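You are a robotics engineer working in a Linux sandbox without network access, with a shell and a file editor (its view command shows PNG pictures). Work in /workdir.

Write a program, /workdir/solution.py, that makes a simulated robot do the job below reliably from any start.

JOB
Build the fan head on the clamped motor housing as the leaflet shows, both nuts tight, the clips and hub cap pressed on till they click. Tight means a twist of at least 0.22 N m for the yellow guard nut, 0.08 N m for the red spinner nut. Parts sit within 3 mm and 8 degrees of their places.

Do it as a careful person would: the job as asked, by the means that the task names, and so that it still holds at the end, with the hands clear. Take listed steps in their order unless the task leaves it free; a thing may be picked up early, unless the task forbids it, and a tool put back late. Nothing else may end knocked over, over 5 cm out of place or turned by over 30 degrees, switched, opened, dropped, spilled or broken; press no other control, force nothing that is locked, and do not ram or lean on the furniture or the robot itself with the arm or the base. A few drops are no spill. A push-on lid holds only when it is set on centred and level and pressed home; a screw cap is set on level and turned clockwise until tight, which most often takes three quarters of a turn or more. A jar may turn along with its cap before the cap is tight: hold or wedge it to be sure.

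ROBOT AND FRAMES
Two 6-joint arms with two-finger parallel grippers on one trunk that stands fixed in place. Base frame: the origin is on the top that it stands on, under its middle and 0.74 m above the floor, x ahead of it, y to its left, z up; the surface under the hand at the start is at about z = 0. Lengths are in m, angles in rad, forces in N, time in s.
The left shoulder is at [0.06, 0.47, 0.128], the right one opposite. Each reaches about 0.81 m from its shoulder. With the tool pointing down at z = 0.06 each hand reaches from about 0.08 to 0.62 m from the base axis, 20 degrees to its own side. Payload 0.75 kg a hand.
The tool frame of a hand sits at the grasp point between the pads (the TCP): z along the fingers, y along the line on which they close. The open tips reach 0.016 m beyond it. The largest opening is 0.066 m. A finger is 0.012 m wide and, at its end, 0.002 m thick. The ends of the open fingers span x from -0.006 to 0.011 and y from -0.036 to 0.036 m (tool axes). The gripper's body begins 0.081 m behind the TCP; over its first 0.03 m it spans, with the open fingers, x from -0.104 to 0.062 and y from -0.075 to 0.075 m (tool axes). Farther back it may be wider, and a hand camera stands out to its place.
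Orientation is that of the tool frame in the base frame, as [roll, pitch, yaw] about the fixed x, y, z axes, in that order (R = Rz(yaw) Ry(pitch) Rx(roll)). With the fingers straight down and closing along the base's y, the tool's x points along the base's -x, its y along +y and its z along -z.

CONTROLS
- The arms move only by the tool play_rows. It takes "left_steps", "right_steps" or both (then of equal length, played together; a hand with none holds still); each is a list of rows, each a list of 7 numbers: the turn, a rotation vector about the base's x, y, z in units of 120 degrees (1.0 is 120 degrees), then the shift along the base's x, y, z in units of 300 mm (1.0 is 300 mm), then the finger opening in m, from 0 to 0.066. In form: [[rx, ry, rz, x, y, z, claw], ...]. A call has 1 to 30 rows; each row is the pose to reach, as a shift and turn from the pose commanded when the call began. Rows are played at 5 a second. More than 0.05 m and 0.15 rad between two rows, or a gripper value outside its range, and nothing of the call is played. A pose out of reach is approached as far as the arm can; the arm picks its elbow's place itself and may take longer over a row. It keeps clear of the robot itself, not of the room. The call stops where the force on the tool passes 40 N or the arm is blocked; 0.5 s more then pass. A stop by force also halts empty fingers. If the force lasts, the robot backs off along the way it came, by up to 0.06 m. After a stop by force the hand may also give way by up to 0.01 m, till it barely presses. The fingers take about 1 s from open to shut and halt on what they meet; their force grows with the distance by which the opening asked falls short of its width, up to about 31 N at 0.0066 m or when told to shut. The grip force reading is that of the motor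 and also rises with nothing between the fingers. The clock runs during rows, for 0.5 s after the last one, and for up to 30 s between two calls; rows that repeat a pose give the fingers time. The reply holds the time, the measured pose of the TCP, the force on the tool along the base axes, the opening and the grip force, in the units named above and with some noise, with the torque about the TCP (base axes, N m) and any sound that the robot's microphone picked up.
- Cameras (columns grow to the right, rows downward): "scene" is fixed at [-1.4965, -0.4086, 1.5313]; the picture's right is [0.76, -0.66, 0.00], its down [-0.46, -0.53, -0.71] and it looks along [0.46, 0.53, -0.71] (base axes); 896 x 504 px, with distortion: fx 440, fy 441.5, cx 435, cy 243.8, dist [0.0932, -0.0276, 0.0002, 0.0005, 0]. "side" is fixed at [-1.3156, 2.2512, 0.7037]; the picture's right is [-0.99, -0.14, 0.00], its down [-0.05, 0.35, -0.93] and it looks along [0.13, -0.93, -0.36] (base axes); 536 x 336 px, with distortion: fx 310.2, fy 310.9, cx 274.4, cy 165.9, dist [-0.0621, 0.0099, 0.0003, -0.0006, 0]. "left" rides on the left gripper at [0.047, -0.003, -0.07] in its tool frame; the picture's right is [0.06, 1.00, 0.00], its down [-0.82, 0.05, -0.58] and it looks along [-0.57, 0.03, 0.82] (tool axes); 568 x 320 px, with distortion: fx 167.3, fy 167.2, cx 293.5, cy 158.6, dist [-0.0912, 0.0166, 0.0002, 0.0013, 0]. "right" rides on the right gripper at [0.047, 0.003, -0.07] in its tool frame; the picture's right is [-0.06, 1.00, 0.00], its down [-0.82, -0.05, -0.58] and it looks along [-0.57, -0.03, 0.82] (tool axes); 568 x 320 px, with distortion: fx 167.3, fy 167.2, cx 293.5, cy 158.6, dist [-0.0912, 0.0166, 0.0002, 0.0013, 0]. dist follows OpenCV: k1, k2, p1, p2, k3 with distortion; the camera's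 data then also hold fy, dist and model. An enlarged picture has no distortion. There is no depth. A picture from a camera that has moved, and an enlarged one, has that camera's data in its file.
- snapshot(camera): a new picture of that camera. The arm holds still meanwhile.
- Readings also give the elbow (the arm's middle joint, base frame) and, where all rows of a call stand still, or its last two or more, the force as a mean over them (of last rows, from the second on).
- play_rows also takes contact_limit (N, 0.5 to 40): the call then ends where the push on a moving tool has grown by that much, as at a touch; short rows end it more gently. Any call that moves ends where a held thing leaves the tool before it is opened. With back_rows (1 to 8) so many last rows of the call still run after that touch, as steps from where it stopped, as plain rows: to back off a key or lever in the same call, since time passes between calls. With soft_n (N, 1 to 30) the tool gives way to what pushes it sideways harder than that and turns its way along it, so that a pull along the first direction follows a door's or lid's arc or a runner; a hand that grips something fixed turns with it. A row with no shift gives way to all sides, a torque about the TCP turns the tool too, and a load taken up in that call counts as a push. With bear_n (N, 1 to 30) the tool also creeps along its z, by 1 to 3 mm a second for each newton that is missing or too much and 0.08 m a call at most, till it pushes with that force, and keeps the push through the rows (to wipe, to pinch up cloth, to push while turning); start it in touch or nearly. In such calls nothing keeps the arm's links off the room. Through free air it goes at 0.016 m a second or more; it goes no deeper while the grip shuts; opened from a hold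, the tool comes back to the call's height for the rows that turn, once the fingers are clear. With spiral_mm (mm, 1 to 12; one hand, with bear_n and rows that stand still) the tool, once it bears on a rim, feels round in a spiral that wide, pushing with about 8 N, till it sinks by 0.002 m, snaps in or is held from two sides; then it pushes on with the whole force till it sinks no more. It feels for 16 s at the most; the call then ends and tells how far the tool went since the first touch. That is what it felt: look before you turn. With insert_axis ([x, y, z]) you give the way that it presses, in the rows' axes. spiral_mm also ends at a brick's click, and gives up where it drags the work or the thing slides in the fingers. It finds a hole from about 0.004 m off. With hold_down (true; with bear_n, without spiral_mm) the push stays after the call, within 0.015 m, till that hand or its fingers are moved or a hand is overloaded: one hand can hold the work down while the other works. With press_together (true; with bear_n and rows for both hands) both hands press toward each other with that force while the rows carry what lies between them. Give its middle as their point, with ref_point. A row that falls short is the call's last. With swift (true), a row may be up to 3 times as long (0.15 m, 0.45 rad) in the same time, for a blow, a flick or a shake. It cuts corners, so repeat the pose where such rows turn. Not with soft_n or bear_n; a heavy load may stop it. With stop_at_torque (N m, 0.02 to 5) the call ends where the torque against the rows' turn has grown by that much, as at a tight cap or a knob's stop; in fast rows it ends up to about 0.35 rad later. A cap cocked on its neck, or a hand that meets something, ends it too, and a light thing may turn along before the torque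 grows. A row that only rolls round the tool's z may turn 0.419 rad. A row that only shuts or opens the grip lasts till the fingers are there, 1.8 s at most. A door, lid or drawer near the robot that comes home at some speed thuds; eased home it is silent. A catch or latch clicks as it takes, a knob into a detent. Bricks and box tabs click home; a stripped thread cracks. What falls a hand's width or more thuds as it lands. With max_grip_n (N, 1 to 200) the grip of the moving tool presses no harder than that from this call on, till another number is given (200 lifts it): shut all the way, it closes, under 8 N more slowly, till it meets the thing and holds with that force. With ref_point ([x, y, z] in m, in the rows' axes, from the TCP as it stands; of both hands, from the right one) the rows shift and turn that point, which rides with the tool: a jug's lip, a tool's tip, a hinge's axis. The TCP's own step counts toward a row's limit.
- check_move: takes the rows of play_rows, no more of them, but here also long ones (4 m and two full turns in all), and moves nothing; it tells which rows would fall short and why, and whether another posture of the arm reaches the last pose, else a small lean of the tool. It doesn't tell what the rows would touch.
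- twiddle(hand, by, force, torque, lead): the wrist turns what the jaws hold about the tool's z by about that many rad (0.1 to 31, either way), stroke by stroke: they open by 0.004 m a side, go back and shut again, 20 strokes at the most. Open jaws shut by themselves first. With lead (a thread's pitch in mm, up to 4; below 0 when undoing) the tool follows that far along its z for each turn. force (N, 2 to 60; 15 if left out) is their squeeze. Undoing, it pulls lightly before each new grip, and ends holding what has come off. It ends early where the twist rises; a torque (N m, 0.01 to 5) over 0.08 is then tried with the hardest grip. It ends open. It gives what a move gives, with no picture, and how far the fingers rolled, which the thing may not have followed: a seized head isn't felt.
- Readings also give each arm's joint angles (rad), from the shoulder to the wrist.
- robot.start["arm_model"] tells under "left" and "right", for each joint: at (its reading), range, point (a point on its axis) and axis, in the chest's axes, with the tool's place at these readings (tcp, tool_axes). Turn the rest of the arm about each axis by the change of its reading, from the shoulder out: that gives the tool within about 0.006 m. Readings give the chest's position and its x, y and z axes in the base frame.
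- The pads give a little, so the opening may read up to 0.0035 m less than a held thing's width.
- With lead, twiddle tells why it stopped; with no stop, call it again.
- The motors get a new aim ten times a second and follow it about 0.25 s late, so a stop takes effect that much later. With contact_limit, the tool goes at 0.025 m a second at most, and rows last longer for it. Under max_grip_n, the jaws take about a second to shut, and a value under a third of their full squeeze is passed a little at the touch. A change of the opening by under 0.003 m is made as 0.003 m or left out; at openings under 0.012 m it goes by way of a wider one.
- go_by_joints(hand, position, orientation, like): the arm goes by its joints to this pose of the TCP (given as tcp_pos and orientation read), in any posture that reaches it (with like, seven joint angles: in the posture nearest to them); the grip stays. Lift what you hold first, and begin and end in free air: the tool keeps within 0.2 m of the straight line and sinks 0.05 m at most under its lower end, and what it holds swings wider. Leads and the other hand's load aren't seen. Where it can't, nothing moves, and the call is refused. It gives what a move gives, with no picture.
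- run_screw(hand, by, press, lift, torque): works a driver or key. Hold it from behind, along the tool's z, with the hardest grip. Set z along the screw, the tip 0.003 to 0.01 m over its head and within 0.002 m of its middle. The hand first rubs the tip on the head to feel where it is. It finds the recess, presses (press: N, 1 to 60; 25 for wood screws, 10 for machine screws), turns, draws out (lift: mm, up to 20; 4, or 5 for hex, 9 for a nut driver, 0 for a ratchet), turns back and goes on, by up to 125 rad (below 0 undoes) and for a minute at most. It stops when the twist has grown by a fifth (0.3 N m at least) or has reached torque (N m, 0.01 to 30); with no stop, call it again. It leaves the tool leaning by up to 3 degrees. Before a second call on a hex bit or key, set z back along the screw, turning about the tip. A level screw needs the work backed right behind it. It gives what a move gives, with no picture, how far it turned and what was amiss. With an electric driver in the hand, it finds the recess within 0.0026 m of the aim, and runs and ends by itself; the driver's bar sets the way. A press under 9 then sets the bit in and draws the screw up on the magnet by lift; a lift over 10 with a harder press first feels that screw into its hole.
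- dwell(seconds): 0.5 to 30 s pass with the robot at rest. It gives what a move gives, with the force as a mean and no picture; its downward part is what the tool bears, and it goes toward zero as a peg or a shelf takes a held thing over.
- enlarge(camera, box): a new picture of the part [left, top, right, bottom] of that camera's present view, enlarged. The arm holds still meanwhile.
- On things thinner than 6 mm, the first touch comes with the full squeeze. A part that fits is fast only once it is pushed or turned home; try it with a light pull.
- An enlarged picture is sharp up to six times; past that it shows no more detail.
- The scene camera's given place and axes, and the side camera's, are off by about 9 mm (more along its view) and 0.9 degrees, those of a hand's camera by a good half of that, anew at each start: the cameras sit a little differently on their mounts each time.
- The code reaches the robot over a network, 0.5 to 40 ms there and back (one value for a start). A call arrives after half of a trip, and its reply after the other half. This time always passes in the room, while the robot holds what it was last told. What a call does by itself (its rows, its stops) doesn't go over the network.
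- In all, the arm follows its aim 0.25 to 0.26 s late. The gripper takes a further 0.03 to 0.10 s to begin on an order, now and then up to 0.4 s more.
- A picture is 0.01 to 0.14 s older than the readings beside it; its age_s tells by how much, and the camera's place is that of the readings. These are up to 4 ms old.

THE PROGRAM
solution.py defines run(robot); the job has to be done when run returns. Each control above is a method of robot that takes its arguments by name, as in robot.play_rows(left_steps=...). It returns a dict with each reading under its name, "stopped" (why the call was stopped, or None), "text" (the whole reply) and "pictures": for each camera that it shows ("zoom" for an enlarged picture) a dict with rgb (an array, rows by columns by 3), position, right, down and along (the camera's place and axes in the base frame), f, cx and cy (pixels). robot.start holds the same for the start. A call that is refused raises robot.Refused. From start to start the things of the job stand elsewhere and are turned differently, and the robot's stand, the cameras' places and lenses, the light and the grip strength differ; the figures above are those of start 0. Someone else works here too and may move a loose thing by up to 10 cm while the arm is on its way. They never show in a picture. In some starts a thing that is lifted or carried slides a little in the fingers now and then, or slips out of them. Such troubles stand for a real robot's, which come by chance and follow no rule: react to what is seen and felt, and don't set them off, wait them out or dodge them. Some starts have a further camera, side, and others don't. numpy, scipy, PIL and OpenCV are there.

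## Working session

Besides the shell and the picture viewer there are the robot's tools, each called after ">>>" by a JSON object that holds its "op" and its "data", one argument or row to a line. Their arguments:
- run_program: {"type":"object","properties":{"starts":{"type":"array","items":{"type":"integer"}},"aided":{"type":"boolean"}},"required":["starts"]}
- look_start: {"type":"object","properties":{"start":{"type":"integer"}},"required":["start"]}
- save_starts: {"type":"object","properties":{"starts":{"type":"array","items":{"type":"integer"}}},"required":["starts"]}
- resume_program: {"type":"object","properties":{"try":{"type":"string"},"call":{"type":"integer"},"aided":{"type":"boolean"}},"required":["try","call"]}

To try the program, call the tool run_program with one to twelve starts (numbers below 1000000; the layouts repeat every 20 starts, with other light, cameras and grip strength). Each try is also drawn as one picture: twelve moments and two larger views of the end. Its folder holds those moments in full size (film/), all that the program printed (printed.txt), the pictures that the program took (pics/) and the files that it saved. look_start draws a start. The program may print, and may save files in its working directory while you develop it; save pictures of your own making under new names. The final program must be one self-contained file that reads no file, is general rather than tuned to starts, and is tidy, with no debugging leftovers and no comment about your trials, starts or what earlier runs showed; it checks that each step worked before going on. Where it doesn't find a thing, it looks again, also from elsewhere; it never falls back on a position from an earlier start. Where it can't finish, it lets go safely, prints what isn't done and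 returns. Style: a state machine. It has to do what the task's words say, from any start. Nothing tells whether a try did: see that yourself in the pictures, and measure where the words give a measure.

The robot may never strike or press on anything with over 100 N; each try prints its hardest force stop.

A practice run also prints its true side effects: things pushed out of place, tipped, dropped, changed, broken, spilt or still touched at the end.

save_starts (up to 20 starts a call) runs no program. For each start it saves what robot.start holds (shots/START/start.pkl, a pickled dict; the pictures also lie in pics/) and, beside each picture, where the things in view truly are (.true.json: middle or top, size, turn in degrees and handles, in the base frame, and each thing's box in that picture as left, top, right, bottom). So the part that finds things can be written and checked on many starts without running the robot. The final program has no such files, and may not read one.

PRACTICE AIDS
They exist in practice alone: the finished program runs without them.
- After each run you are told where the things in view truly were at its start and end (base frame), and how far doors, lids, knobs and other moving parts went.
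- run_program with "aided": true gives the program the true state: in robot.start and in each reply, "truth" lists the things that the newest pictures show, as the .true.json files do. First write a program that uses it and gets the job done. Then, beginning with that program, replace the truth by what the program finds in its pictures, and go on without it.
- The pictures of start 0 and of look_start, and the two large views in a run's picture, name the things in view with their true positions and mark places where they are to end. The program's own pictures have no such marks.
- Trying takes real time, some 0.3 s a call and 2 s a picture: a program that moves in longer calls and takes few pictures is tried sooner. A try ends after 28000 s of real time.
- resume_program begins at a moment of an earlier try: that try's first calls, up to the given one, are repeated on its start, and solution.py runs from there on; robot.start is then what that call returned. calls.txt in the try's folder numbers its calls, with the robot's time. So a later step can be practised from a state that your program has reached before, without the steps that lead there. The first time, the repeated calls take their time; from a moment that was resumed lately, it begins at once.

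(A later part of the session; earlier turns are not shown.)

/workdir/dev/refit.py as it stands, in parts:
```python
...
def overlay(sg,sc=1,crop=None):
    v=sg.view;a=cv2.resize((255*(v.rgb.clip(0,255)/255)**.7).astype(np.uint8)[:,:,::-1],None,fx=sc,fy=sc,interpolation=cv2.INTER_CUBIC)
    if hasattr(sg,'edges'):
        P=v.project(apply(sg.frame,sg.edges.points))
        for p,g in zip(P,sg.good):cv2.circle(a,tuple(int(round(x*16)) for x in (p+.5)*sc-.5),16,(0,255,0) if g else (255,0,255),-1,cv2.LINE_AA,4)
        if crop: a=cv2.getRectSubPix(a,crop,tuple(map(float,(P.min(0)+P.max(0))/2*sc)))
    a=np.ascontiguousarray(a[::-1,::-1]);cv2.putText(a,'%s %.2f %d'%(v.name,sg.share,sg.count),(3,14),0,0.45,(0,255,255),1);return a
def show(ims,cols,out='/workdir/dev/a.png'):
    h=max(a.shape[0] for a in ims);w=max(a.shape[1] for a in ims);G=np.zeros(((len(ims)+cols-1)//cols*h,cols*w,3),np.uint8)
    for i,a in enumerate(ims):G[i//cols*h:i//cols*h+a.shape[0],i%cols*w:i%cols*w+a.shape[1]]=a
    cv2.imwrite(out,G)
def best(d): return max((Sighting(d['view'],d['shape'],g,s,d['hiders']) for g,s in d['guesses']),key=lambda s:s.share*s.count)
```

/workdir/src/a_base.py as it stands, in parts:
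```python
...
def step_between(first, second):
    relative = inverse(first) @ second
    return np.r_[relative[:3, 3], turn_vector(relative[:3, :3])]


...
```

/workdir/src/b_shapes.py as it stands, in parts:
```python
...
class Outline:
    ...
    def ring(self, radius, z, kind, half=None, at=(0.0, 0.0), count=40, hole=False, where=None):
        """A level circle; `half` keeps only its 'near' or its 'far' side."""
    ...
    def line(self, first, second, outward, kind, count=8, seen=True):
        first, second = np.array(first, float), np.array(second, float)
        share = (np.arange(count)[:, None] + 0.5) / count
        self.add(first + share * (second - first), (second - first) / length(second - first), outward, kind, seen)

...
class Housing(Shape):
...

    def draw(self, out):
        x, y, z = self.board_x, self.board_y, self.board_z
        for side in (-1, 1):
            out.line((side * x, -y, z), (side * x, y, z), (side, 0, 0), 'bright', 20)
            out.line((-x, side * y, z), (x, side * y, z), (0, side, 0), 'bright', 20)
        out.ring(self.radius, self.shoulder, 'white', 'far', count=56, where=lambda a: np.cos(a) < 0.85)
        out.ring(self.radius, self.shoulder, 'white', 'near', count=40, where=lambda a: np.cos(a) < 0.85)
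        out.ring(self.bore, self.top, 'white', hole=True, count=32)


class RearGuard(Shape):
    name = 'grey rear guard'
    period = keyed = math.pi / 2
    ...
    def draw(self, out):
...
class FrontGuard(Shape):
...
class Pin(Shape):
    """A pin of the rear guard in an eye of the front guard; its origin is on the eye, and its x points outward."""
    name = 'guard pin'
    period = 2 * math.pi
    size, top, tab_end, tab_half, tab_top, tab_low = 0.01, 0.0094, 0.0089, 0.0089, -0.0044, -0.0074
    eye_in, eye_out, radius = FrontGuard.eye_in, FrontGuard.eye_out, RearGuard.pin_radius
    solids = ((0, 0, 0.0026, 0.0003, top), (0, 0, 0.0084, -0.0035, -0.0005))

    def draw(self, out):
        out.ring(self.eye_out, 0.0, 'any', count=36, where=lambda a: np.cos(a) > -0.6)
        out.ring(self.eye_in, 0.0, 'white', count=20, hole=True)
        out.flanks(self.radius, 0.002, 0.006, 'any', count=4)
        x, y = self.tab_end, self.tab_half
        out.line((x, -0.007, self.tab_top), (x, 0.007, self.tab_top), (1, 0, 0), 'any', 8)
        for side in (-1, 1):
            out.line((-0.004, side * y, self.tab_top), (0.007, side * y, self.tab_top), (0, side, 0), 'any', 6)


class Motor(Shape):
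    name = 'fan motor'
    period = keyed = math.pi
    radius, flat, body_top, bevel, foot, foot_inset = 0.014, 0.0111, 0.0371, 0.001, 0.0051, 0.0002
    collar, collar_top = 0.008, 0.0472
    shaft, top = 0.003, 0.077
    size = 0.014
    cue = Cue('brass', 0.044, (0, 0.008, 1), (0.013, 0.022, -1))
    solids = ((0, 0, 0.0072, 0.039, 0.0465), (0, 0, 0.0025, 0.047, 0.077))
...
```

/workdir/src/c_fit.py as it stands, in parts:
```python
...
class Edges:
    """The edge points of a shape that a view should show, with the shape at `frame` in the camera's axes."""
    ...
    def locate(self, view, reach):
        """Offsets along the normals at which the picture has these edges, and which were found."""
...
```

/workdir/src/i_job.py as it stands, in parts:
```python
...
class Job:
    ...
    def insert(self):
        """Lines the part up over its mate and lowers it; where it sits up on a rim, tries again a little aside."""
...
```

```bash
cd /workdir; cat src/i_job.py; cat dev/x4.py dev/devlib.py
```

```text
# ---------------------------------------------------------------- the job

class Job:
    """The state machine: each state is a method that does one step, checks it and returns the next state."""
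    ATTEMPTS = 8        # troubles and detours allowed for one part
    STROKE = 2.6        # the wrist rolls from minus this to plus this

    def __init__(self, robot):
        self.leaflet, self.housing = Part(Leaflet()), Part(Housing())
        motor, self.rear = Part(Motor(), 1, self.housing), Part(RearGuard(), 2, self.housing)
        rotor, self.front = Part(Rotor(), 4, motor), Part(FrontGuard(), 6, self.rear)
        pins = [heading((quarter + 0.5) * math.pi / 2)[:2] * RearGuard.pin_ring for quarter in range(4)]
        self.parts = [motor, self.rear, Part(GuardNut(), 3, self.housing), rotor, Part(SpinnerNut(), 5, rotor), self.front,
                      *(Part(Clip(), 7, self.rear, pin) for pin in pins), Part(HubCap(), 8, self.front)]
        self.landmarks = [self.housing, self.rear, rotor, self.front]
        self.robot, self.bench = robot, Bench(robot, [self.leaflet, self.housing, *self.parts])
        self.eyes, self.planner = Eyes(self.bench), Planner(self.bench)
        self.uncalibrated = list(self.bench.arms)
        self.move, self.turned, self.fastened = None, np.eye(4), False
        self.attempts = 0

    def run(self):
        state = self.survey
        while state:
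            try:
                state = state()
            except (Trouble, self.robot.Refused, np.linalg.LinAlgError) as trouble:
                print(f'{state.__name__}: {trouble}')
                self.attempts += 3 if state in (self.survey, self.choose) else 1
                state = self.recover if self.attempts < 2 * self.ATTEMPTS else self.finish

    # ------------------------------------------------------------ what the states share

    @property
    def arm(self):
        return self.move.arm

    @property
    def part(self):
        return self.move.part

    @property
    def target(self):
        return (self.part.seat if self.move.station.seat else self.move.station.frame) @ self.turned

    @property
    def height(self):
        """How far the held part is above its target."""
        return (self.arm.tool @ self.arm.held.in_tool)[2, 3] - self.target[2, 3]

    def aim(self, height):
        """The pose of the tool that holds the part at this height above its target."""
        return raised(self.target, height) @ inverse(self.arm.held.in_tool)

    def check_hold(self, *changes):
        if not self.arm.held.fills(self.arm.width):
            raise Trouble(f'the {self.part.shape.name} is not in the fingers')
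        self.eyes.regard(self.arm, *(changes or (Eyes.STAYED, Eyes.SLID)))

    def take_bearings(self):
        """Measures the newest large thing of the fan from where the hand is."""
        self.eyes.look(self.arm, [part for part in self.landmarks if part.mounted][-1])

    # ------------------------------------------------------------ finding and choosing

    def survey(self):
        """Finds the large things and calibrates both arms on them."""
        for arm in self.uncalibrated:
            self.eyes.look_at_fingers(arm)
        self.eyes.search([self.leaflet, self.housing, self.front, self.rear])
        for arm in sorted(self.uncalibrated, key=lambda arm: abs(arm.tool[1, 3])):
            if not self.eyes.calibrate(arm, self.housing, [self.front, self.rear]):
                self.bench.forget(self.front)
                self.bench.forget(self.rear)
                raise Trouble(f'the {arm.side} camera did not see the housing and a guard well')
            self.uncalibrated.remove(arm)
        return self.choose

    def choose(self):
        left = [part for part in self.parts if not part.mounted]
        if not left or self.attempts >= self.ATTEMPTS:
            return self.finish
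        self.eyes.search(sorted(left, key=lambda part: -part.shape.size))
        due = self.planner.allot([part for part in left if part.step == left[0].step])
        small = [part for part in left if part not in (self.rear, self.front)]
        move = (due is self.rear and self.planner.clear_up(small)) or self.planner.plan(due)
        if move.part is None:
            self.bench.forget(due)
            raise Trouble(f'no hand can take the {due.shape.name} to its seat')
        self.move = move
        return self.approach

    # ------------------------------------------------------------ picking up

    def approach(self):
        """Comes down to just above the part, and makes sure on the way that it is still there."""
        arm, part, shape = self.arm, self.part, self.part.shape
        proud = shape.top - shape.hold.floor
        self.bench.make_way(arm)
        self.bench.travel(arm, arm.eased(raised(part.thing.frame @ self.move.grip, 0.035 + max(proud, 0.4 * shape.size))), shape.hold.opening)
        if self.eyes.look(arm, part):
            arm.glide(raised(part.thing.frame @ self.move.grip, min(proud, 0.012) + 0.006))
            if self.eyes.look(arm, part):
                return self.grasp
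        self.bench.forget(part)
        raise Trouble(f'the {shape.name} is not where it was')

    def grasp(self):
        arm, part = self.arm, self.part
        for _ in range(2):
            goal = part.thing.frame @ self.move.grip
            arm.glide(goal, 0.005)
            miss = arm.tool[:3, 3] - goal[:3, 3]
            if length(miss) < 0.0018:
                break
        if length(miss) > 0.0035:
            self.bench.forget(part)
            raise Trouble(f'the fingers did not get down to the {part.shape.name}')
        arm.set_fingers(0.0)
        lodged = part.lodged
        arm.held = Held(part, arm)
        self.bench.forget(part)
        self.check_hold(Eyes.GRIPPED, Eyes.KNOCKED)
        if lodged and self.move.station.seat and (part.shape.fit.thread or part.shape.fit.snaps):
            return self.fasten
        return self.lift

    def lift(self):
        """Lifts the part, sideways out from under the fan if need be."""
        arm, hold = self.arm, self.part.shape.hold
        hull, obstacles = self.bench.hull(arm), self.move.source.obstacles
        away = (arm.tool[:3, 3] - self.housing.thing.position) * [1, 1, 0]
        outs = [pose(away / length(away) * shift) @ raised(arm.tool, 0.012) for shift in (0, 0.02, 0.04, 0.06)]
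        out = max(outs, key=lambda tool: min(0.01, headroom(apply(tool, hull), obstacles)))
        if out is not outs[0] and arm.tool[2, 3] < self.rear.seat[2, 3]:
            arm.glide(outs[0])
            arm.glide(out)
        arm.glide(arm.eased(raised(arm.tool, 0.02 + 0.45 * hold.out)))
        self.check_hold()
        return self.carry

    # ------------------------------------------------------------ putting in place

    def carry(self):
        arm, station = self.arm, self.move.station
        effort, self.turned = station.best_turn(arm)
        if effort == math.inf:
            self.turned = np.eye(4)
            raise Trouble(f'the {self.part.shape.name} cannot be put in place as it is held')
        self.bench.travel(arm, arm.eased(self.aim(station.rise + 0.012)))
        self.check_hold()
        self.fastened = False
        return self.insert if station.seat else self.set_down

    def set_down(self):
        self.attempts += 1
        self.arm.glide(self.aim(0.005))
        self.arm.feel_down(self.aim(-0.001))
        return self.release

    def insert(self):
        """Lines the part up over its mate and lowers it; where it sits up on a rim, tries again a little aside."""
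        arm, fit = self.arm, self.part.shape.fit
        changes = [Eyes.STAYED, Eyes.SLID]
        for aside in [np.zeros(3)] * 2 + [heading(angle) * 0.0012 for angle in (0, 3.14, 1.57, 4.71)]:
            arm.glide(self.aim(fit.mouth + 0.005))
            self.check_hold(*changes)
            self.take_bearings()
            hover = pose(aside) @ self.aim(max(self.height, fit.mouth + 0.003))
            if length(step_between(hover, arm.tool) * [1, 1, 1, 0.1, 0.1, 0.1]) > 0.0025:
                arm.glide(raised(hover, 0.002), 0.003)
            arm.trim(hover, arm.held.in_tool[:3, 3], 0.0005)
            arm.feel_down(pose(aside) @ self.aim(fit.rest), fit.mouth - fit.rest - 0.003)
            if self.height < fit.rest + (0.003 if fit.snaps else 0.002):
                return self.fasten
            changes = [Eyes.STAYED, Eyes.SLID, Eyes.KNOCKED]
        raise Trouble(f'the {self.part.shape.name} does not go on')

    def fasten(self):
        fit = self.part.shape.fit
        self.fastened = not (fit.thread or fit.snaps)
        return self.screw if fit.thread else self.press if fit.snaps else self.release

    def press(self):
        self.fastened = self.arm.press(20)
        return self.release

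    def tamp(self):
        """Presses the part home with the shut finger tips, which bear more than a grip does."""
        arm, shape = self.arm, self.part.shape
        axes = arm.tool[:3, :3]
        tips = np.array([np.clip(0.004 - 0.02 * axes[2, 0], Fingers.far, Fingers.near), 0, Fingers.tip])
        goal = pose(self.part.thing.position + UP * shape.top - axes @ tips, axes)
        arm.set_fingers(0.0)
        arm.glide(raised(goal, 0.005))
        arm.trim(goal, tips, 0.0007)
        arm.feel_down(raised(goal, -0.002))
        self.fastened = arm.press(32)
        self.bench.mate(self.part, self.target)
        arm.glide(arm.eased(raised(arm.tool, 0.016)))
        arm.set_fingers(shape.hold.opening)
        return self.verify

    def screw(self):
        """Runs the nut down stroke by stroke, with a new grip for each, and tightens it."""
        arm, shape = self.arm, self.part.shape
        thread, height = shape.fit.thread, min(self.height, shape.fit.rest)
        grip_height = -(inverse(arm.held.in_tool)[2, 3])
        sense = -np.sign(arm.chain.forward(arm.angles)[1][5, 5])
        for _ in range(math.ceil(shape.fit.rest / thread.pitch * math.pi / self.STROKE) + 4):
            start = arm.angles[5]
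            ran_free = arm.roll(sense * self.STROKE, thread.pitch * abs(sense * self.STROKE - start) / (2 * math.pi), stop_at_torque=thread.snug)
            height = max(0.0, height - thread.pitch * abs(arm.angles[5] - start) / (2 * math.pi))
            if not ran_free and self.tighten(sense):
                self.fastened = True
                break
            arm.push(0)
            arm.set_fingers(shape.hold.opening)
            arm.track([np.r_[arm.angles[:5], angle] for angle in np.linspace(arm.angles[5], -sense * self.STROKE, 40)[1:]])
            goal = tool_pose(self.target[:3, 3] + UP * (height - grip_height), yaw_of(arm.tool) + math.pi)
            if length(goal[:3, 3] - arm.tool[:3, 3]) > 0.0025:
                arm.glide(goal)
            arm.trim(goal, (0, 0, Fingers.tip), 0.0008)
            arm.set_fingers(0.0)
            if not arm.held.fills(arm.width):
                raise Trouble(f'the {shape.name} is not in the fingers')
        arm.push(0)
        return self.release

    def tighten(self, sense):
        """Winds the wrist on in small steps; tells whether the twist rose as high as it has to."""
        arm, thread = self.arm, self.part.shape.fit.thread
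        twists = [0.0]
        while len(twists) < 16 and np.mean(twists[-2:]) < thread.aim and abs(arm.angles[5]) < self.STROKE + 0.15:
            twists.append(arm.wind(sense * 0.02))
        return max(np.convolve(twists, [0.5, 0.5])) > thread.enough

    def release(self):
        arm, part, shape = self.arm, self.part, self.part.shape
        frame = arm.tool @ arm.held.in_tool
        arm.set_fingers(min(shape.hold.width + 0.008, arm.OPEN))
        arm.held = None
        if self.move.station.seat:
            height = 0.0 if self.fastened else np.clip(frame[2, 3] - self.target[2, 3], 0.002, shape.fit.mouth)
            self.bench.mate(part, level_pose(*self.target[:3, 3] + UP * height, yaw_of(frame)))
        else:
            self.bench.put(part, level_pose(*frame[:2, 3], 0.0, yaw_of(frame)), shift=0.002, spin=0.06)
        arm.glide(arm.eased(raised(arm.tool, max(shape.top - shape.hold.floor, 0.3 * shape.size) + 0.012)))
        if self.move.station.seat and shape.fit.snaps and not self.fastened and self.eyes.look(arm, part):
            return self.tamp
        return self.verify

    def verify(self):
        """Looks whether the part has stayed where it was left, and whether that is its place."""
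        arm, part = self.arm, self.part
        seen = self.eyes.look(arm, part)
        for swing in (0.9, -0.9):
            if not seen:
                target = part.thing.position + UP * part.shape.top
                self.bench.travel(arm, self.bench.viewpoint(arm, target, 0.06, arm.polar(pose(target))[1] + swing), arm.OPEN)
                seen = self.eyes.look(arm, part)
        if not seen:
            self.bench.forget(part)
            raise Trouble(f'the {part.shape.name} is not where it was left')
        if self.move.station.seat:
            miss, lean = part.thing.position - part.seat[:3, 3], length(part.thing.frame[:2, 2])
            if not self.fastened or length(miss[:2]) > 0.0025 or miss[2] > 0.002 or lean > 0.07:
                raise Trouble(f'the {part.shape.name} is not home')
            part.mounted, self.attempts = True, 0
        return self.choose

    # ------------------------------------------------------------ when something is amiss, and at the end

    def recover(self):
        """Sets down what is still held, to grip it anew, or else takes the open hand up and away."""
        if self.move is None:
            return self.survey if self.uncalibrated else self.choose
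        arm = self.arm
        arm.push(0)
        if arm.held and arm.held.fills(arm.width):
            self.move.station = self.planner.stowage(arm)
            return self.carry
        if arm.held:
            self.part.last_seen, arm.held = arm.tool[:3, 3], None
        arm.set_fingers(max(arm.opening, self.part.shape.hold.opening))
        arm.glide(arm.eased(raised(arm.tool, 0.04)))
        self.move = None
        return self.choose

    def finish(self):
        for arm in self.bench.arms:
            try:
                if arm.held:
                    arm.feel_down(raised(arm.tool, -(arm.tool @ arm.held.in_tool)[2, 3]), 0.36)
                    arm.set_fingers(arm.OPEN)
                    arm.held = None
                self.bench.park(arm)
            except (Trouble, self.robot.Refused) as trouble:
                print(trouble)
        left = [part.shape.name for part in self.parts if not part.mounted]
        print('Not mounted: ' + ', '.join(left) if left else 'The fan head is built.')


def run(robot):
    Job(robot).run()

def _force(a): return np.array(ROBOT.last[a.side + '_contact_force'])
STATE = ['']
def _wrap_arm(name, show):
    f = getattr(Arm, name)
    def g(a, *args, **k):
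        r = f(a, *args, **k); show(a, r, *args, **k); return r
    setattr(Arm, name, g)
def _h(): return 'h %.1f' % (JOB.height * 1e3) if JOB.move and JOB.arm.held and STATE[0] in ('insert', 'set_down', 'press', 'screw') else ''
_wrap_arm('glide', lambda a, r, goal, *x, **k: log('  glide', _h(), 'miss', (a.tool[:3, 3] - goal[:3, 3]) * 1e3, step_between(goal, a.tool)[3:] * 1e3, 'F', _force(a), 'w %.1f' % (a.width * 1e3)))
_wrap_arm('trim', lambda a, r, goal, point, *x, **k: log('  trim', _h(), 'miss', (apply(a.tool, point) - apply(goal, point)) * 1e3, step_between(goal, a.tool)[3:] * 1e3, 'F', _force(a)))
_wrap_arm('push', lambda a, r, f: log('  push', f, _h(), 'F', _force(a), a.heard[-8:], 'w %.1f' % (a.width * 1e3)))
_wrap_arm('roll', lambda a, r, *x, **k: log('  roll', r, _h(), 'q %.2f' % a.angles[5], 'T', a.twist, 'F', _force(a), 'w %.1f' % (a.width * 1e3)))
_wrap_arm('wind', lambda a, r, *x, **k: log('  wind', 'q %.3f' % a.angles[5], 'T', a.twist))
_wrap_arm('set_fingers', lambda a, r, o: log('  fingers %.1f' % (a.width * 1e3)))
def _wrap_state(name):
    f = getattr(Job, name)
    def g(j):
        STATE[0] = name
        if name in ('choose', 'insert', 'screw', 'press'): checkpoint(j, '%03d_%s' % (ROBOT.n, name))
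        log('STATE', name, j.move and j.part.shape.name if name != 'choose' else '')
        try: r = f(j)
        except Trouble as e: log('TROUBLE', name, e); raise
        if name == 'choose' and r == j.approach:
            m = j.move; log('MOVE', m.part.shape.name, m.arm.side, 'effort %.1f' % m.effort, 'from', m.part.thing.position * 1e3, 'to', 'seat' if m.station.seat else m.station.frame[:2, 3] * 1e3, 'lean %.2f' % math.asin(m.grip[2, 0]))
        if name in ('grasp', 'lift', 'carry') and j.arm.held: t = j.arm.held.in_tool; log('  held', t[:3, 3] * 1e3, t[:3, 2] * 1e3)
        if name == 'verify' and j.move.station.seat: log('HOME', j.part.shape.name, (j.part.thing.position - (j.part.base.seat @ j.part.place)[:3, 3]) * 1e3, j.part.thing.frame[:2, 2] * 1e3)
        return r
    g.__name__ = name; setattr(Job, name, g)
for _n in 'survey choose approach grasp lift carry set_down insert press tamp screw release verify recover finish'.split(): _wrap_state(_n)
def main(robot):
    global JOB
    if RESUME:
        JOB = restore(RESUME); name = RESUME[:-4].split('_')[-1]; JOB.survey = getattr(JOB, name); JOB.run()
    else:
        JOB = Job(robot); JOB.run()

# ================= development helpers (not in the final program)
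import pickle, os, sys, time, traceback, io
np.set_printoptions(precision=1, suppress=True, linewidth=200)
def log(*a):
    with open('log.txt', 'a') as f: print('[%d %.0f]' % (ROBOT.n, ROBOT.t), *a, file=f)
class Proxy:
    def __init__(s, robot): s.r = robot; s.n = 0; s.t = 0; s.start = robot.start; s.Refused = robot.Refused; s.last = robot.start
    def __getattr__(s, name):
        f = getattr(s.r, name)
        def call(**k):
            s.n += 1; r = f(**k); s.t = r.get('time', s.t)
            if name == 'play_rows': s.last = r
            if r.get('stopped') or r.get('heard') or any('out of reach' in k for k in r): log('REPLY', name, r.get('stopped'), r.get('heard'), [k for k in r if 'out of reach' in k])
            return r
        return call
def overlay(sg):
    v = sg.view; a = np.ascontiguousarray(v.rgb.clip(0, 255).astype(np.uint8)[:, :, ::-1])
    if hasattr(sg, 'edges'):
        for p, g in zip(v.project(apply(sg.frame, sg.edges.points)), sg.good):
            cv2.circle(a, tuple(int(round(x * 16)) for x in p), 16, (0, 255, 0) if g else (255, 0, 255), -1, cv2.LINE_AA, 4)
    a = np.ascontiguousarray(a[::-1, ::-1]); cv2.putText(a, '%.2f %d/%d' % (sg.share, sg.count, sg.drawn), (3, 310), 0, 0.6, (0, 255, 255), 1)
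    return a
def rawpic(view): return dict(rgb=view.rgb.astype(np.uint8), f=view.focal[0], fy=view.focal[1], cx=view.centre[0], cy=view.centre[1], dist=view.dist)
_SG = []
_init = Sighting.__init__
def _logged(s, view, shape, guess, spread, hiders=()):
    _init(s, view, shape, guess, spread, hiders); s.guess, s.spread = guess, spread; _SG.append(s)
Sighting.__init__ = _logged
def _flush(eyes, arm, what):
    if not _SG: log(what, 'nothing to see'); return
    s = max(_SG, key=lambda s: s.share * s.count); view = s.view; tag = '%03d_%s' % (ROBOT.n, s.shape.name.split()[-1] + s.shape.name[0])
    cv2.imwrite('s' + tag + '.jpg', overlay(s))
    pic = rawpic(view); pic['rgb'] = cv2.imencode('.png', pic['rgb'])[1]
    pickle.dump(dict(pic=pic, guesses=[(x.guess, x.spread) for x in _SG], frame=s.frame, name=s.shape.name, opening=view.opening, mount=view.calibration.mount, tool=view.calibration.tool(view.angles),
                     others=[(p.shape.name, p.thing.frame) for p in eyes.bench.parts if p.thing], held=arm.held and (arm.held.shape.name, arm.held.in_camera)), open('s' + tag + '.pkl', 'wb'))
    log(what, s.shape.name, ' '.join('%.2f' % x.share for x in _SG[:8]), 'n %d/%d' % (s.count, s.drawn), 'moved', step_between(s.guess, s.frame) * 1e3); _SG.clear()
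_sight = Eyes.sight
def _lsight(s, arm, part, guesses):
    r = _sight(s, arm, part, guesses); _flush(s, arm, sys._getframe(1).f_code.co_name); return r
Eyes.sight = _lsight
_laf = Eyes.look_at_fingers
def _llaf(s, arm):
    r = _laf(s, arm); _flush(s, arm, 'fingers'); return r
Eyes.look_at_fingers = _llaf
_chart = Chart.__init__
def _lchart(s, view, cue, hiders):
    _chart(s, view, cue, hiders)
    if not hasattr(view, 'saved'):
        view.saved = 1; cv2.imwrite('p%03d_all.jpg' % ROBOT.n, view.rgb[::-1, ::-1, ::-1].astype(np.uint8))
        pickle.dump(dict(pic=rawpic(view), camera=view.camera, mount=view.calibration.mount), open('p%03d_all.pkl' % ROBOT.n, 'wb'))
Chart.__init__ = _lchart
def shot(arm, tag, box=None):
    v = arm.picture(box); cv2.imwrite('p%03d_%s.jpg' % (ROBOT.n, tag), v.rgb[::-1, ::-1, ::-1].astype(np.uint8)); return v
class _P(pickle.Pickler):
    def persistent_id(s, o):
        if o is ROBOT: return 'robot'
        if isinstance(o, type) and globals().get(o.__name__) is o: return 'c' + o.__name__
class _U(pickle.Unpickler):
    def persistent_load(s, p): return ROBOT if p == 'robot' else globals()[p[1:]]
def checkpoint(obj, tag):
    with open('ck_%s.pkl' % tag, 'wb') as f: _P(f).dump((ROBOT.n, obj))
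def restore(path):
    ROBOT.n, obj = _U(open(path, 'rb')).load(); return obj
def run(robot):
    global ROBOT
    ROBOT = Proxy(robot); t = time.process_time()
    try: main(ROBOT)
    except Exception: log(traceback.format_exc()); print('EXC', traceback.format_exc()[-300:])
    log('cpu', time.process_time() - t)
_track = Arm.track
def _ltrack(s, path, opening=None, free=True):
    q0, give, c0 = s.angles.copy(), s.give.copy(), s.commanded.copy(); t0 = ROBOT.t
    r = _track(s, path, opening, free)
    with open('track.pkl', 'ab') as f: pickle.dump(dict(n=ROBOT.n, side=s.side, q0=q0, path=np.array(path), give=give, q=s.angles.copy(), free=free, done=r, t=(t0, ROBOT.t), held=s.held and s.held.shape.name), f)
    return r
Arm.track = _ltrack
```

```bash
cd /workdir; cat dev/pin.py; cat dev/tune.py; cat dev/ck.py; cat dev/sum.py; cat dev/lg.sh; cat dev/grid.py; ls runs | tail -30
```

```text
import sys,re;sys.path.insert(0,'/workdir/dev')
from refit import *
D=[]
for r,ns in (('030_start41','377 404 432 494'),('030_start42','428 453 481 507'),('030_start48','363 389 444 613'),('030_start53','378 406 429'),('034_start48','520')):
    for n in ns.split():
        d=load(f'/workdir/runs/{r}/s{n}_clipb.pkl');rear=[f for k,f in d['others'] if 'rear' in k][0];clip=d['cam']@d['frame']
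        pins=[rear@level_pose(*heading(a)[:2]*.107,.0346,a) for a in (np.arange(4)+.5)*math.pi/2];pin=min(pins,key=lambda f:length(f[:3,3]-clip[:3,3]))
        d['hiders'].append(lambda s,b=inverse(d['frame']):Clip().hide(b[:3,3],apply(b,s),0))
        d['shape']=Pin();d['guesses']=[(inverse(d['cam'])@pin,np.diag([.0012,.002,.0007,.005,.005,.02])**2)];D.append(d)
if __name__=='__main__':
    S=[best(d) for d in D]
    for d,s in zip(D,S): print(d['view'].name,'%.2f %d/%d'%(s.share,s.count,s.drawn),step_between(d['guesses'][0][0],s.frame)*1e3)
    show([overlay(s,2,(420,300)) for s in S],4)
import sys;sys.path.insert(0,'/workdir/dev')
from refit import *
def tune(cls,files,steps,rounds=2):
    D=[load(f) for f in files];S=[]
    for d in D:
        s=best(d)
        if s.share>.5: S.append((d,s.frame,min(d['guesses'],key=lambda g:length(step_between(g[0],s.frame)))))
    def score():
        t=0
        for d,fr,(g,sp) in S:
            s=Sighting.__new__(Sighting);s.view,s.shape,s.frame=d['view'],d['shape'],fr;s.refine(g,np.linalg.inv(sp*1.5+1e-12*np.eye(6)),d['hiders'])
            e=s.edges;o,f=e.locate(s.view,2.5) if 0 else Edges(s.view,s.shape,s.frame,d['hiders']).locate(s.view,2.5);t+=np.mean(f*np.exp(-.5*(o/.8)**2))
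        return t/len(S)
    cur=score();print(len(S),'start',round(cur,3))
    for r in range(rounds):
        for k,st in steps.items():
            for sg in(1,-1):
                moved=False
                while True:
                    v=getattr(cls,k);setattr(cls,k,v+sg*st/(1+r));n=score()
                    if n>cur+2e-4: cur=n;moved=True
                    else: setattr(cls,k,v);break
                if moved: break
        print(round(cur,3),{k:round(getattr(cls,k)*1e3,2) for k in steps},flush=True)
import sys,glob,pickle
sys.path.insert(0,'/workdir/dev')
for _f in sorted(glob.glob('/workdir/src/*.py')): exec(compile(open(_f).read(),_f,'exec'),globals())
np.set_printoptions(precision=1, suppress=True, linewidth=200)
class _U(pickle.Unpickler):
    def persistent_load(s, p): return None if p == 'robot' else globals()[p[1:]]
def load(path): return _U(open(path,'rb')).load()[1]
import sys,glob,re
runs=sorted(glob.glob('/workdir/runs/*'));n=sys.argv[1] if len(sys.argv)>1 else runs[-1][14:17]
for d in runs:
    if d[14:17]!=n: continue
    L=open(d+'/log.txt').read().splitlines();out=[]
    short=lambda s:(lambda w:w[-1][:3]+(w[0][0] if w[-1] in('nut','guard') else ''))(s.split())
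    tries=0
    for l in L:
        m=re.match(r'\[(\d+) (\d+)\] (\w+) (.*)',l)
        if ' trim ' in l: tries+=1
        if not m: continue
        c,_,k,r=m.groups()
        if k=='MOVE': a=re.match(r'(.*) (left|right) ',r);out.append('%s:%s%s%s'%(c,short(a[1]),a[2][0].upper(),'' if 'seat' in r else '>'));tries=0
        if k=='HOME': out[-1]+='='+('x%d'%tries if tries>1 else '')
        if k=='TROUBLE': out.append('[%s %s]'%(c,r.replace('the ','')))
        if k=='REPLY' and 'snap' not in r and 'torque' not in r and 'twist' not in r: out.append('{%s %s}'%(c,r[10:60]))
        if k=='Traceback': out.append('CRASH')
    print(d[14:],' '.join(out),L[-1][:22])
# usage: lg.sh rundir from to [grep -v pattern]
awk -F'[][ ]' -v a=$2 -v b=$3 '$2>=a && $2<=b' /workdir/runs/$1*/log.txt | sed 's/^\[\([0-9]*\) [0-9]*\]/\1/; s/  */ /g; s/\[ /[/g; s/ \]/]/g' | grep -vE "${4:-NOTHING}" | cut -c1-170
import sys,cv2,numpy as np
# usage: grid.py out cols scale [rot] files...
out=sys.argv[1];cols=int(sys.argv[2]);sc=float(sys.argv[3]);fs=sys.argv[4:]
rot=False
if fs[0]=='rot':rot=True;fs=fs[1:]
ims=[]
for f in fs:
    a=cv2.imread(f)
    if rot:a=cv2.rotate(a,cv2.ROTATE_180)
    a=cv2.resize(a,None,fx=sc,fy=sc,interpolation=cv2.INTER_CUBIC if sc>1 else cv2.INTER_AREA)
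    cv2.putText(a,f.split('/')[-1][:-4],(3,14),0,0.5,(0,255,255),1);ims.append(a)
h=max(a.shape[0] for a in ims);w=max(a.shape[1] for a in ims)
n=(len(ims)+cols-1)//cols
G=np.zeros((n*h,cols*w,3),np.uint8)
for i,a in enumerate(ims):G[i//cols*h:i//cols*h+a.shape[0],i%cols*w:i%cols*w+a.shape[1]]=a
cv2.imwrite(out,G)
026_start22
027_start20
027_start21
027_start23
027_start24
027_start25
027_start26
027_start27
027_start28
027_start29
027_start30
028_start31
028_start32
028_start33
028_start34
028_start35
028_start36
028_start37
028_start38
028_start39
029_start48
030_start41
030_start42
030_start48
030_start53
031_start48
032_start48
033_start48
034_start48
035_start48
```

```bash
cd /workdir; cat dev/refit.py; python3 - <<'E'
import re
p='/workdir/src/b_shapes.py';s=open(p).read()
a=s.index("    def draw(self, out):\n        out.ring(self.eye_out, 0.0, 'any', count=36");b=s.index("class Motor(Shape)")
s=s[:a]+'''    def draw(self, out):
        out.ring(self.eye_out, 0.0, 'any', count=36, where=lambda a: np.cos(a) > -0.6)
        out.ring(self.eye_in, 0.0, 'white', count=20, hole=True)
        x, y = self.tab_end, self.tab_half
        z = self.tab_low if out.eye[0] > x else self.tab_top
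        out.line((x, -0.007, z), (x, 0.007, z), (1, 0, 0), 'white', 8)
        for side in (-1, 1):
            z = self.tab_low if side * out.eye[1] > y else self.tab_top
            out.line((-0.004, side * y, z), (0.007, side * y, z), (0, side, 0), 'white', 6)


'''+s[b:]
open(p,'w').write(s)
E
python3 dev/pin.py
```

```text
import sys,glob,pickle
for _f in sorted(glob.glob('/workdir/src/*.py')): exec(compile(open(_f).read(),_f,'exec'),globals())
np.set_printoptions(precision=1,suppress=True,linewidth=170)
SH={c.name:c for c in (Housing,RearGuard,FrontGuard,Motor,GuardNut,Rotor,SpinnerNut,Clip,HubCap,Leaflet)}
def load(f):
    d=pickle.load(open(f,'rb'));p=d['pic'];p['rgb']=cv2.imdecode(p['rgb'],1);v=View(p);v.name=f.split('/')[-2][:3]+'s'+f.split('/')[-2].split('start')[1]+' '+f.split('/')[-1][1:4];cam=d['tool']@d['mount'];d['cam']=cam
    seen=(cam@d['frame'])[:3,3]
    blocks=[(Fingers(d['opening']),d['mount'],.0006)]+[(SH[n](),inverse(fr)@cam,0) for n,fr in d['others'] if not(n==d['name'] and length(fr[:3,3]-seen)<.012)]
    if d['held'] and d['held'][0]!=d['name']: blocks.append((SH[d['held'][0]](),inverse(d['held'][1]),0))
    d['hiders']=[lambda s,sh=sh,b=b,e=e:sh.hide(b[:3,3],apply(b,s),e) for sh,b,e in blocks];d['view']=v;d['shape']=SH[d['name']]();return d
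def overlay(sg,sc=1,crop=None):
    v=sg.view;a=cv2.resize((255*(v.rgb.clip(0,255)/255)**.7).astype(np.uint8)[:,:,::-1],None,fx=sc,fy=sc,interpolation=cv2.INTER_CUBIC)
    if hasattr(sg,'edges'):
        P=v.project(apply(sg.frame,sg.edges.points))
        for p,g in zip(P,sg.good):cv2.circle(a,tuple(int(round(x*16)) for x in (p+.5)*sc-.5),16,(0,255,0) if g else (255,0,255),-1,cv2.LINE_AA,4)
        if crop: a=cv2.getRectSubPix(a,crop,tuple(map(float,(P.min(0)+P.max(0))/2*sc)))
    a=np.ascontiguousarray(a[::-1,::-1]);cv2.putText(a,'%s %.2f %d'%(v.name,sg.share,sg.count),(3,14),0,0.45,(0,255,255),1);return a
def show(ims,cols,out='/workdir/dev/a.png'):
    h=max(a.shape[0] for a in ims);w=max(a.shape[1] for a in ims);G=np.zeros(((len(ims)+cols-1)//cols*h,cols*w,3),np.uint8)
    for i,a in enumerate(ims):G[i//cols*h:i//cols*h+a.shape[0],i%cols*w:i%cols*w+a.shape[1]]=a
    cv2.imwrite(out,G)
def best(d): return max((Sighting(d['view'],d['shape'],g,s,d['hiders']) for g,s in d['guesses']),key=lambda s:s.share*s.count)
030s41 377 0.48 28/60 [ 0.1  0.4  0.1 -0.5 -1.3 -9.4]
030s41 404 0.52 22/55 [-1.1  0.9  0.4 -0.1 -0.3  1.9]
030s41 432 0.63 34/54 [-0.3 -1.   0.5 -1.5 -1.2  2. ]
030s41 494 0.48 23/48 [ 1.1  0.6  0.3  0.8 -1.7 -0.5]
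030s42 428 0.57 34/60 [ 0.1  0.1  0.6  0.2 -1.3 -6.4]
030s42 453 0.55 33/60 [ 0.3 -0.6  0.1  0.4 -2.2  3.3]
030s42 481 0.59 30/54 [-0.3  0.4  0.5  0.3 -1.3 -7.4]
030s42 507 0.56 27/48 [ 2.  -0.5 -0.7 -0.2  1.1  0.8]
030s48 363 0.58 35/60 [-0.6 -0.3  0.4  0.5  1.9 -0.4]
030s48 389 0.60 36/60 [  0.2   2.3  -0.4   0.6  -2.3 -17.1]
030s48 444 0.60 35/60 [ 0.7  1.4  0.5  0.2 -0.1  2.7]
030s48 613 0.61 19/48 [-0.2 -1.3 -0.1  1.  -0.2  0.3]
030s53 378 0.59 35/60 [-0.1  0.   0.1  0.5  2.2 -3.1]
030s53 406 0.67 36/54 [ 0.8  0.8 -0.1 -0.4  0.   0.9]
030s53 429 0.48 26/60 [ 0.5  0.7 -0.2 -0.3  2.4  2.1]
034s48 520 0.52 31/60 [ 0.7  1.4 -0.4 -0.1 -0.7  5.2]
```

View /workdir/dev/a.png

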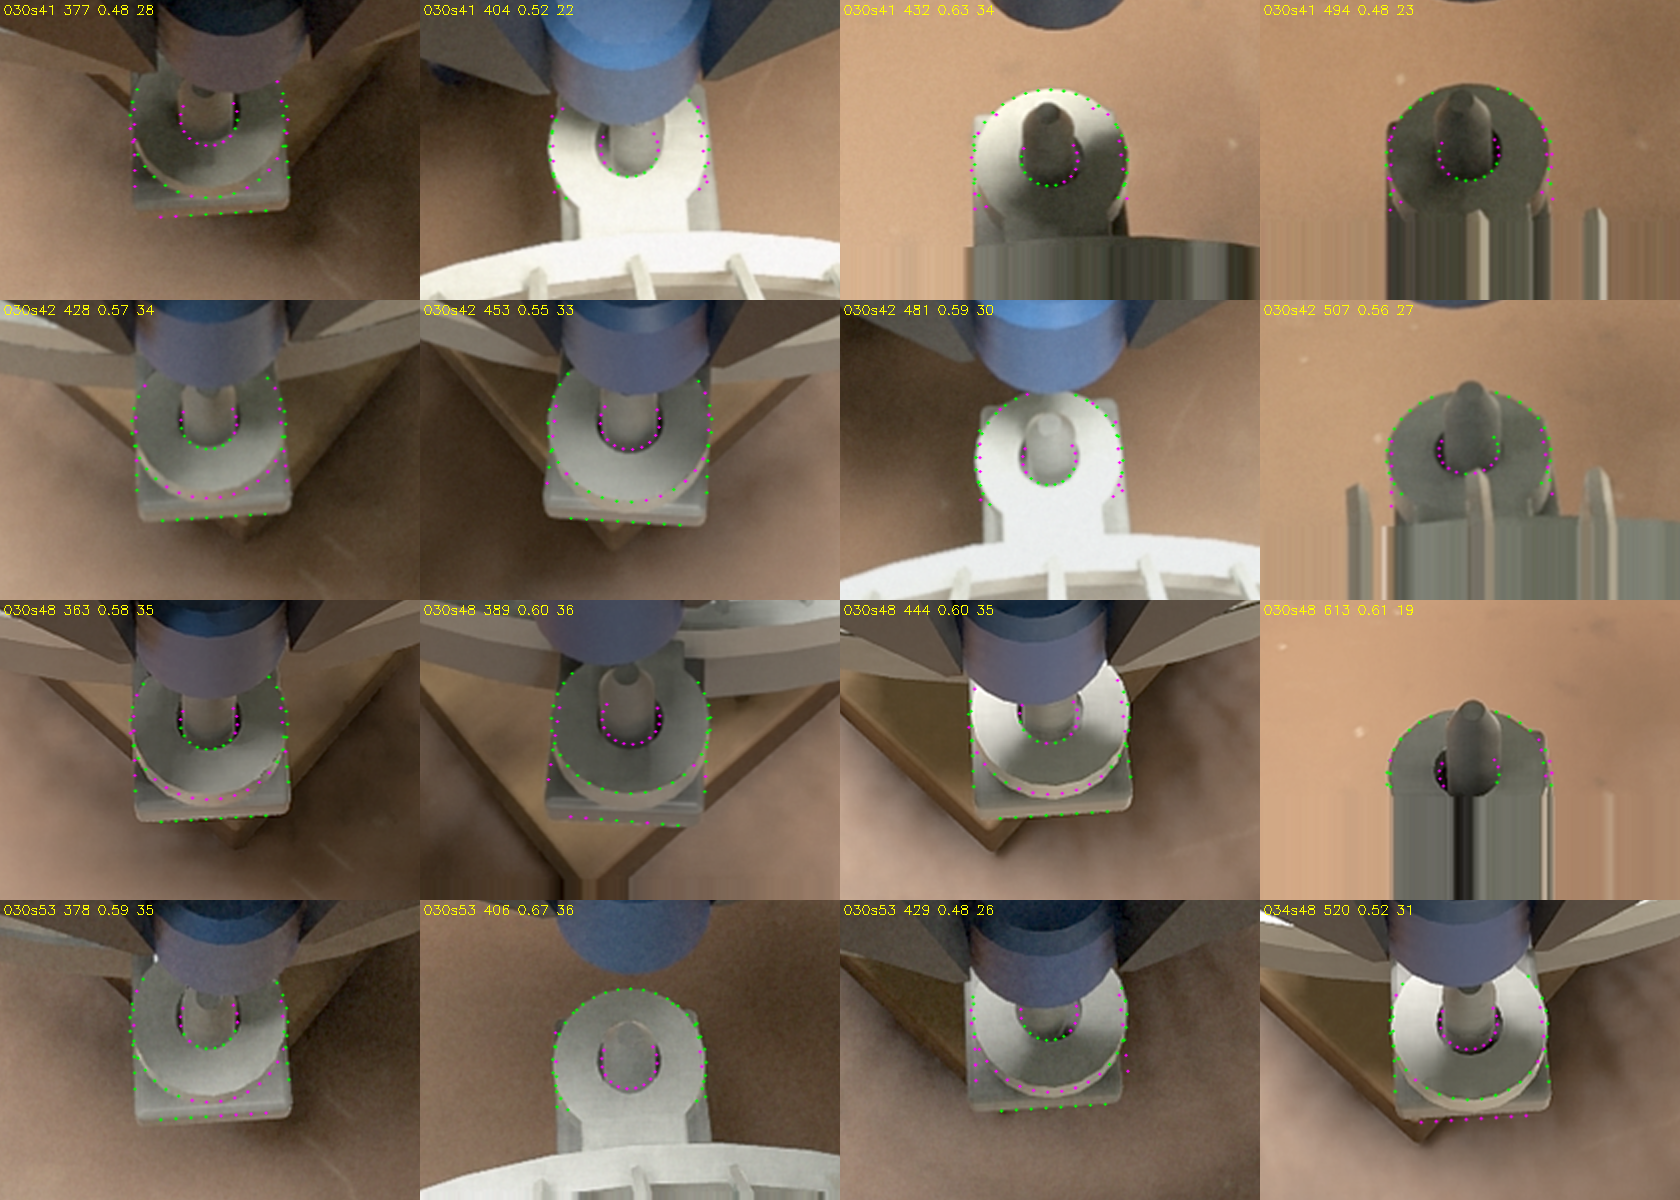

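```bash
cd /workdir; python3 - <<'E'
p='/workdir/src/b_shapes.py';s=open(p).read()
a=s.index("    def draw(self, out):\n        out.ring(self.eye_out, 0.0, 'any', count=36");b=s.index("class Motor(Shape)")
s=s[:a]+'''    def draw(self, out):
        out.ring(self.eye_out, 0.0, 'any', count=36, where=lambda a: np.cos(a) > -0.6)
        out.ring(self.eye_out, self.eye_low, 'any', 'near', count=36, where=lambda a: np.cos(a) > -0.6)
        out.ring(self.eye_in, 0.0, 'white', count=14, hole=True)
        x, y = self.tab_end, self.tab_half
        z = self.tab_low if out.eye[0] > x else self.tab_top
        out.line((x, -0.007, z), (x, 0.007, z), (1, 0, 0), 'any', 10)
        for side in (-1, 1):
            z = self.tab_low if side * out.eye[1] > y else self.tab_top
            out.line((-0.002, side * y, z), (0.007, side * y, z), (0, side, 0), 'any', 6)


'''+s[b:]
s=s.replace("    eye_in, eye_out, radius = FrontGuard.eye_in, FrontGuard.eye_out, RearGuard.pin_radius\n","    eye_in, eye_out, eye_low = 0.0036, 0.0091, -0.0036\n")
open(p,'w').write(s)
E
cat > dev/pin2.py <<'E'
import sys;sys.path.insert(0,'/workdir/dev')
from pin import *
cls=Pin
def score():
    t=0
    for d in D:
        s=best(d);o,f=Edges(s.view,s.shape,s.frame,d['hiders']).locate(s.view,2.5);t+=np.mean(f*np.exp(-.5*(o/.8)**2))
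    return t/len(D)
steps=dict(eye_in=.0002,eye_out=.0001,eye_low=.0003,tab_end=.0003,tab_half=.0001,tab_top=.0004,tab_low=.0004)
cur=score();print(cur)
for r in range(2):
    for k,st in steps.items():
        for sg in(1,-1):
            moved=False
            while True:
                v=getattr(cls,k);setattr(cls,k,v+sg*st/(1+r));n=score()
                if n>cur+2e-4: cur=n;moved=True
                else: setattr(cls,k,v);break
            if moved: break
    print(round(cur,3),{k:round(getattr(cls,k)*1e3,2) for k in steps},flush=True)
S=[best(d) for d in D]
for d,s in zip(D,S): print(d['view'].name,'%.2f %d/%d'%(s.share,s.count,s.drawn),step_between(d['guesses'][0][0],s.frame)*1e3)
show([overlay(s,2,(420,300)) for s in S],4)
E
python3 dev/pin2.py
```

```text
0.5979211267453292
0.729 {'eye_in': 3.8, 'eye_out': 8.9, 'eye_low': -3.9, 'tab_end': 8.9, 'tab_half': 9.1, 'tab_top': -4.8, 'tab_low': -7.8}
0.741 {'eye_in': 3.8, 'eye_out': 8.95, 'eye_low': -4.2, 'tab_end': 9.05, 'tab_half': 9.15, 'tab_top': -4.8, 'tab_low': -7.8}
030s41 377 0.76 51/70 [ -0.9   0.4   0.   -1.    0.9 -20.6]
030s41 404 0.68 28/55 [-0.8  1.   0.8 -0.  -0.2  0.6]
030s41 432 0.82 45/55 [ 0.2 -1.3  0.2 -0.1 -0.  -0.9]
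030s41 494 0.85 41/49 [ 1.5  0.7  0.3  0.9  1.1 10.8]
030s42 428 0.73 52/71 [-0.6  0.2  0.6 -0.4  0.2  0.7]
030s42 453 0.83 59/71 [ 0.3 -0.7  0.4 -0.5  3.7 -2.1]
030s42 481 0.85 44/55 [ -0.1   0.4   0.9  -0.8  -0.2 -11.7]
030s42 507 0.81 39/50 [ 1.1 -0.5  0.3 -0.4  0.7 -3.6]
030s48 363 0.93 65/71 [-1.  -0.2  0.3 -0.3 -1.6 -2. ]
030s48 389 0.93 68/73 [ 0.5  2.2  0.1 -0.7  2.   0.7]
030s48 444 0.76 51/71 [-0.3  1.6  0.1 -0.2  0.7 -8. ]
030s48 613 0.90 27/49 [ -0.2  -1.3   0.2  -0.1   0.3 -19.7]
030s53 378 0.87 60/70 [-0.6  0.1  0.   0.6 -1.7  3.9]
030s53 406 0.82 45/55 [ 0.6  0.8  0.5 -0.5  0.   3.1]
030s53 429 0.74 49/71 [ 0.2  0.8  0.3  0.5 -0.7  1.4]
034s48 520 0.73 52/71 [ 0.9  1.5 -0.2  0.7  0.7  1.7]
```

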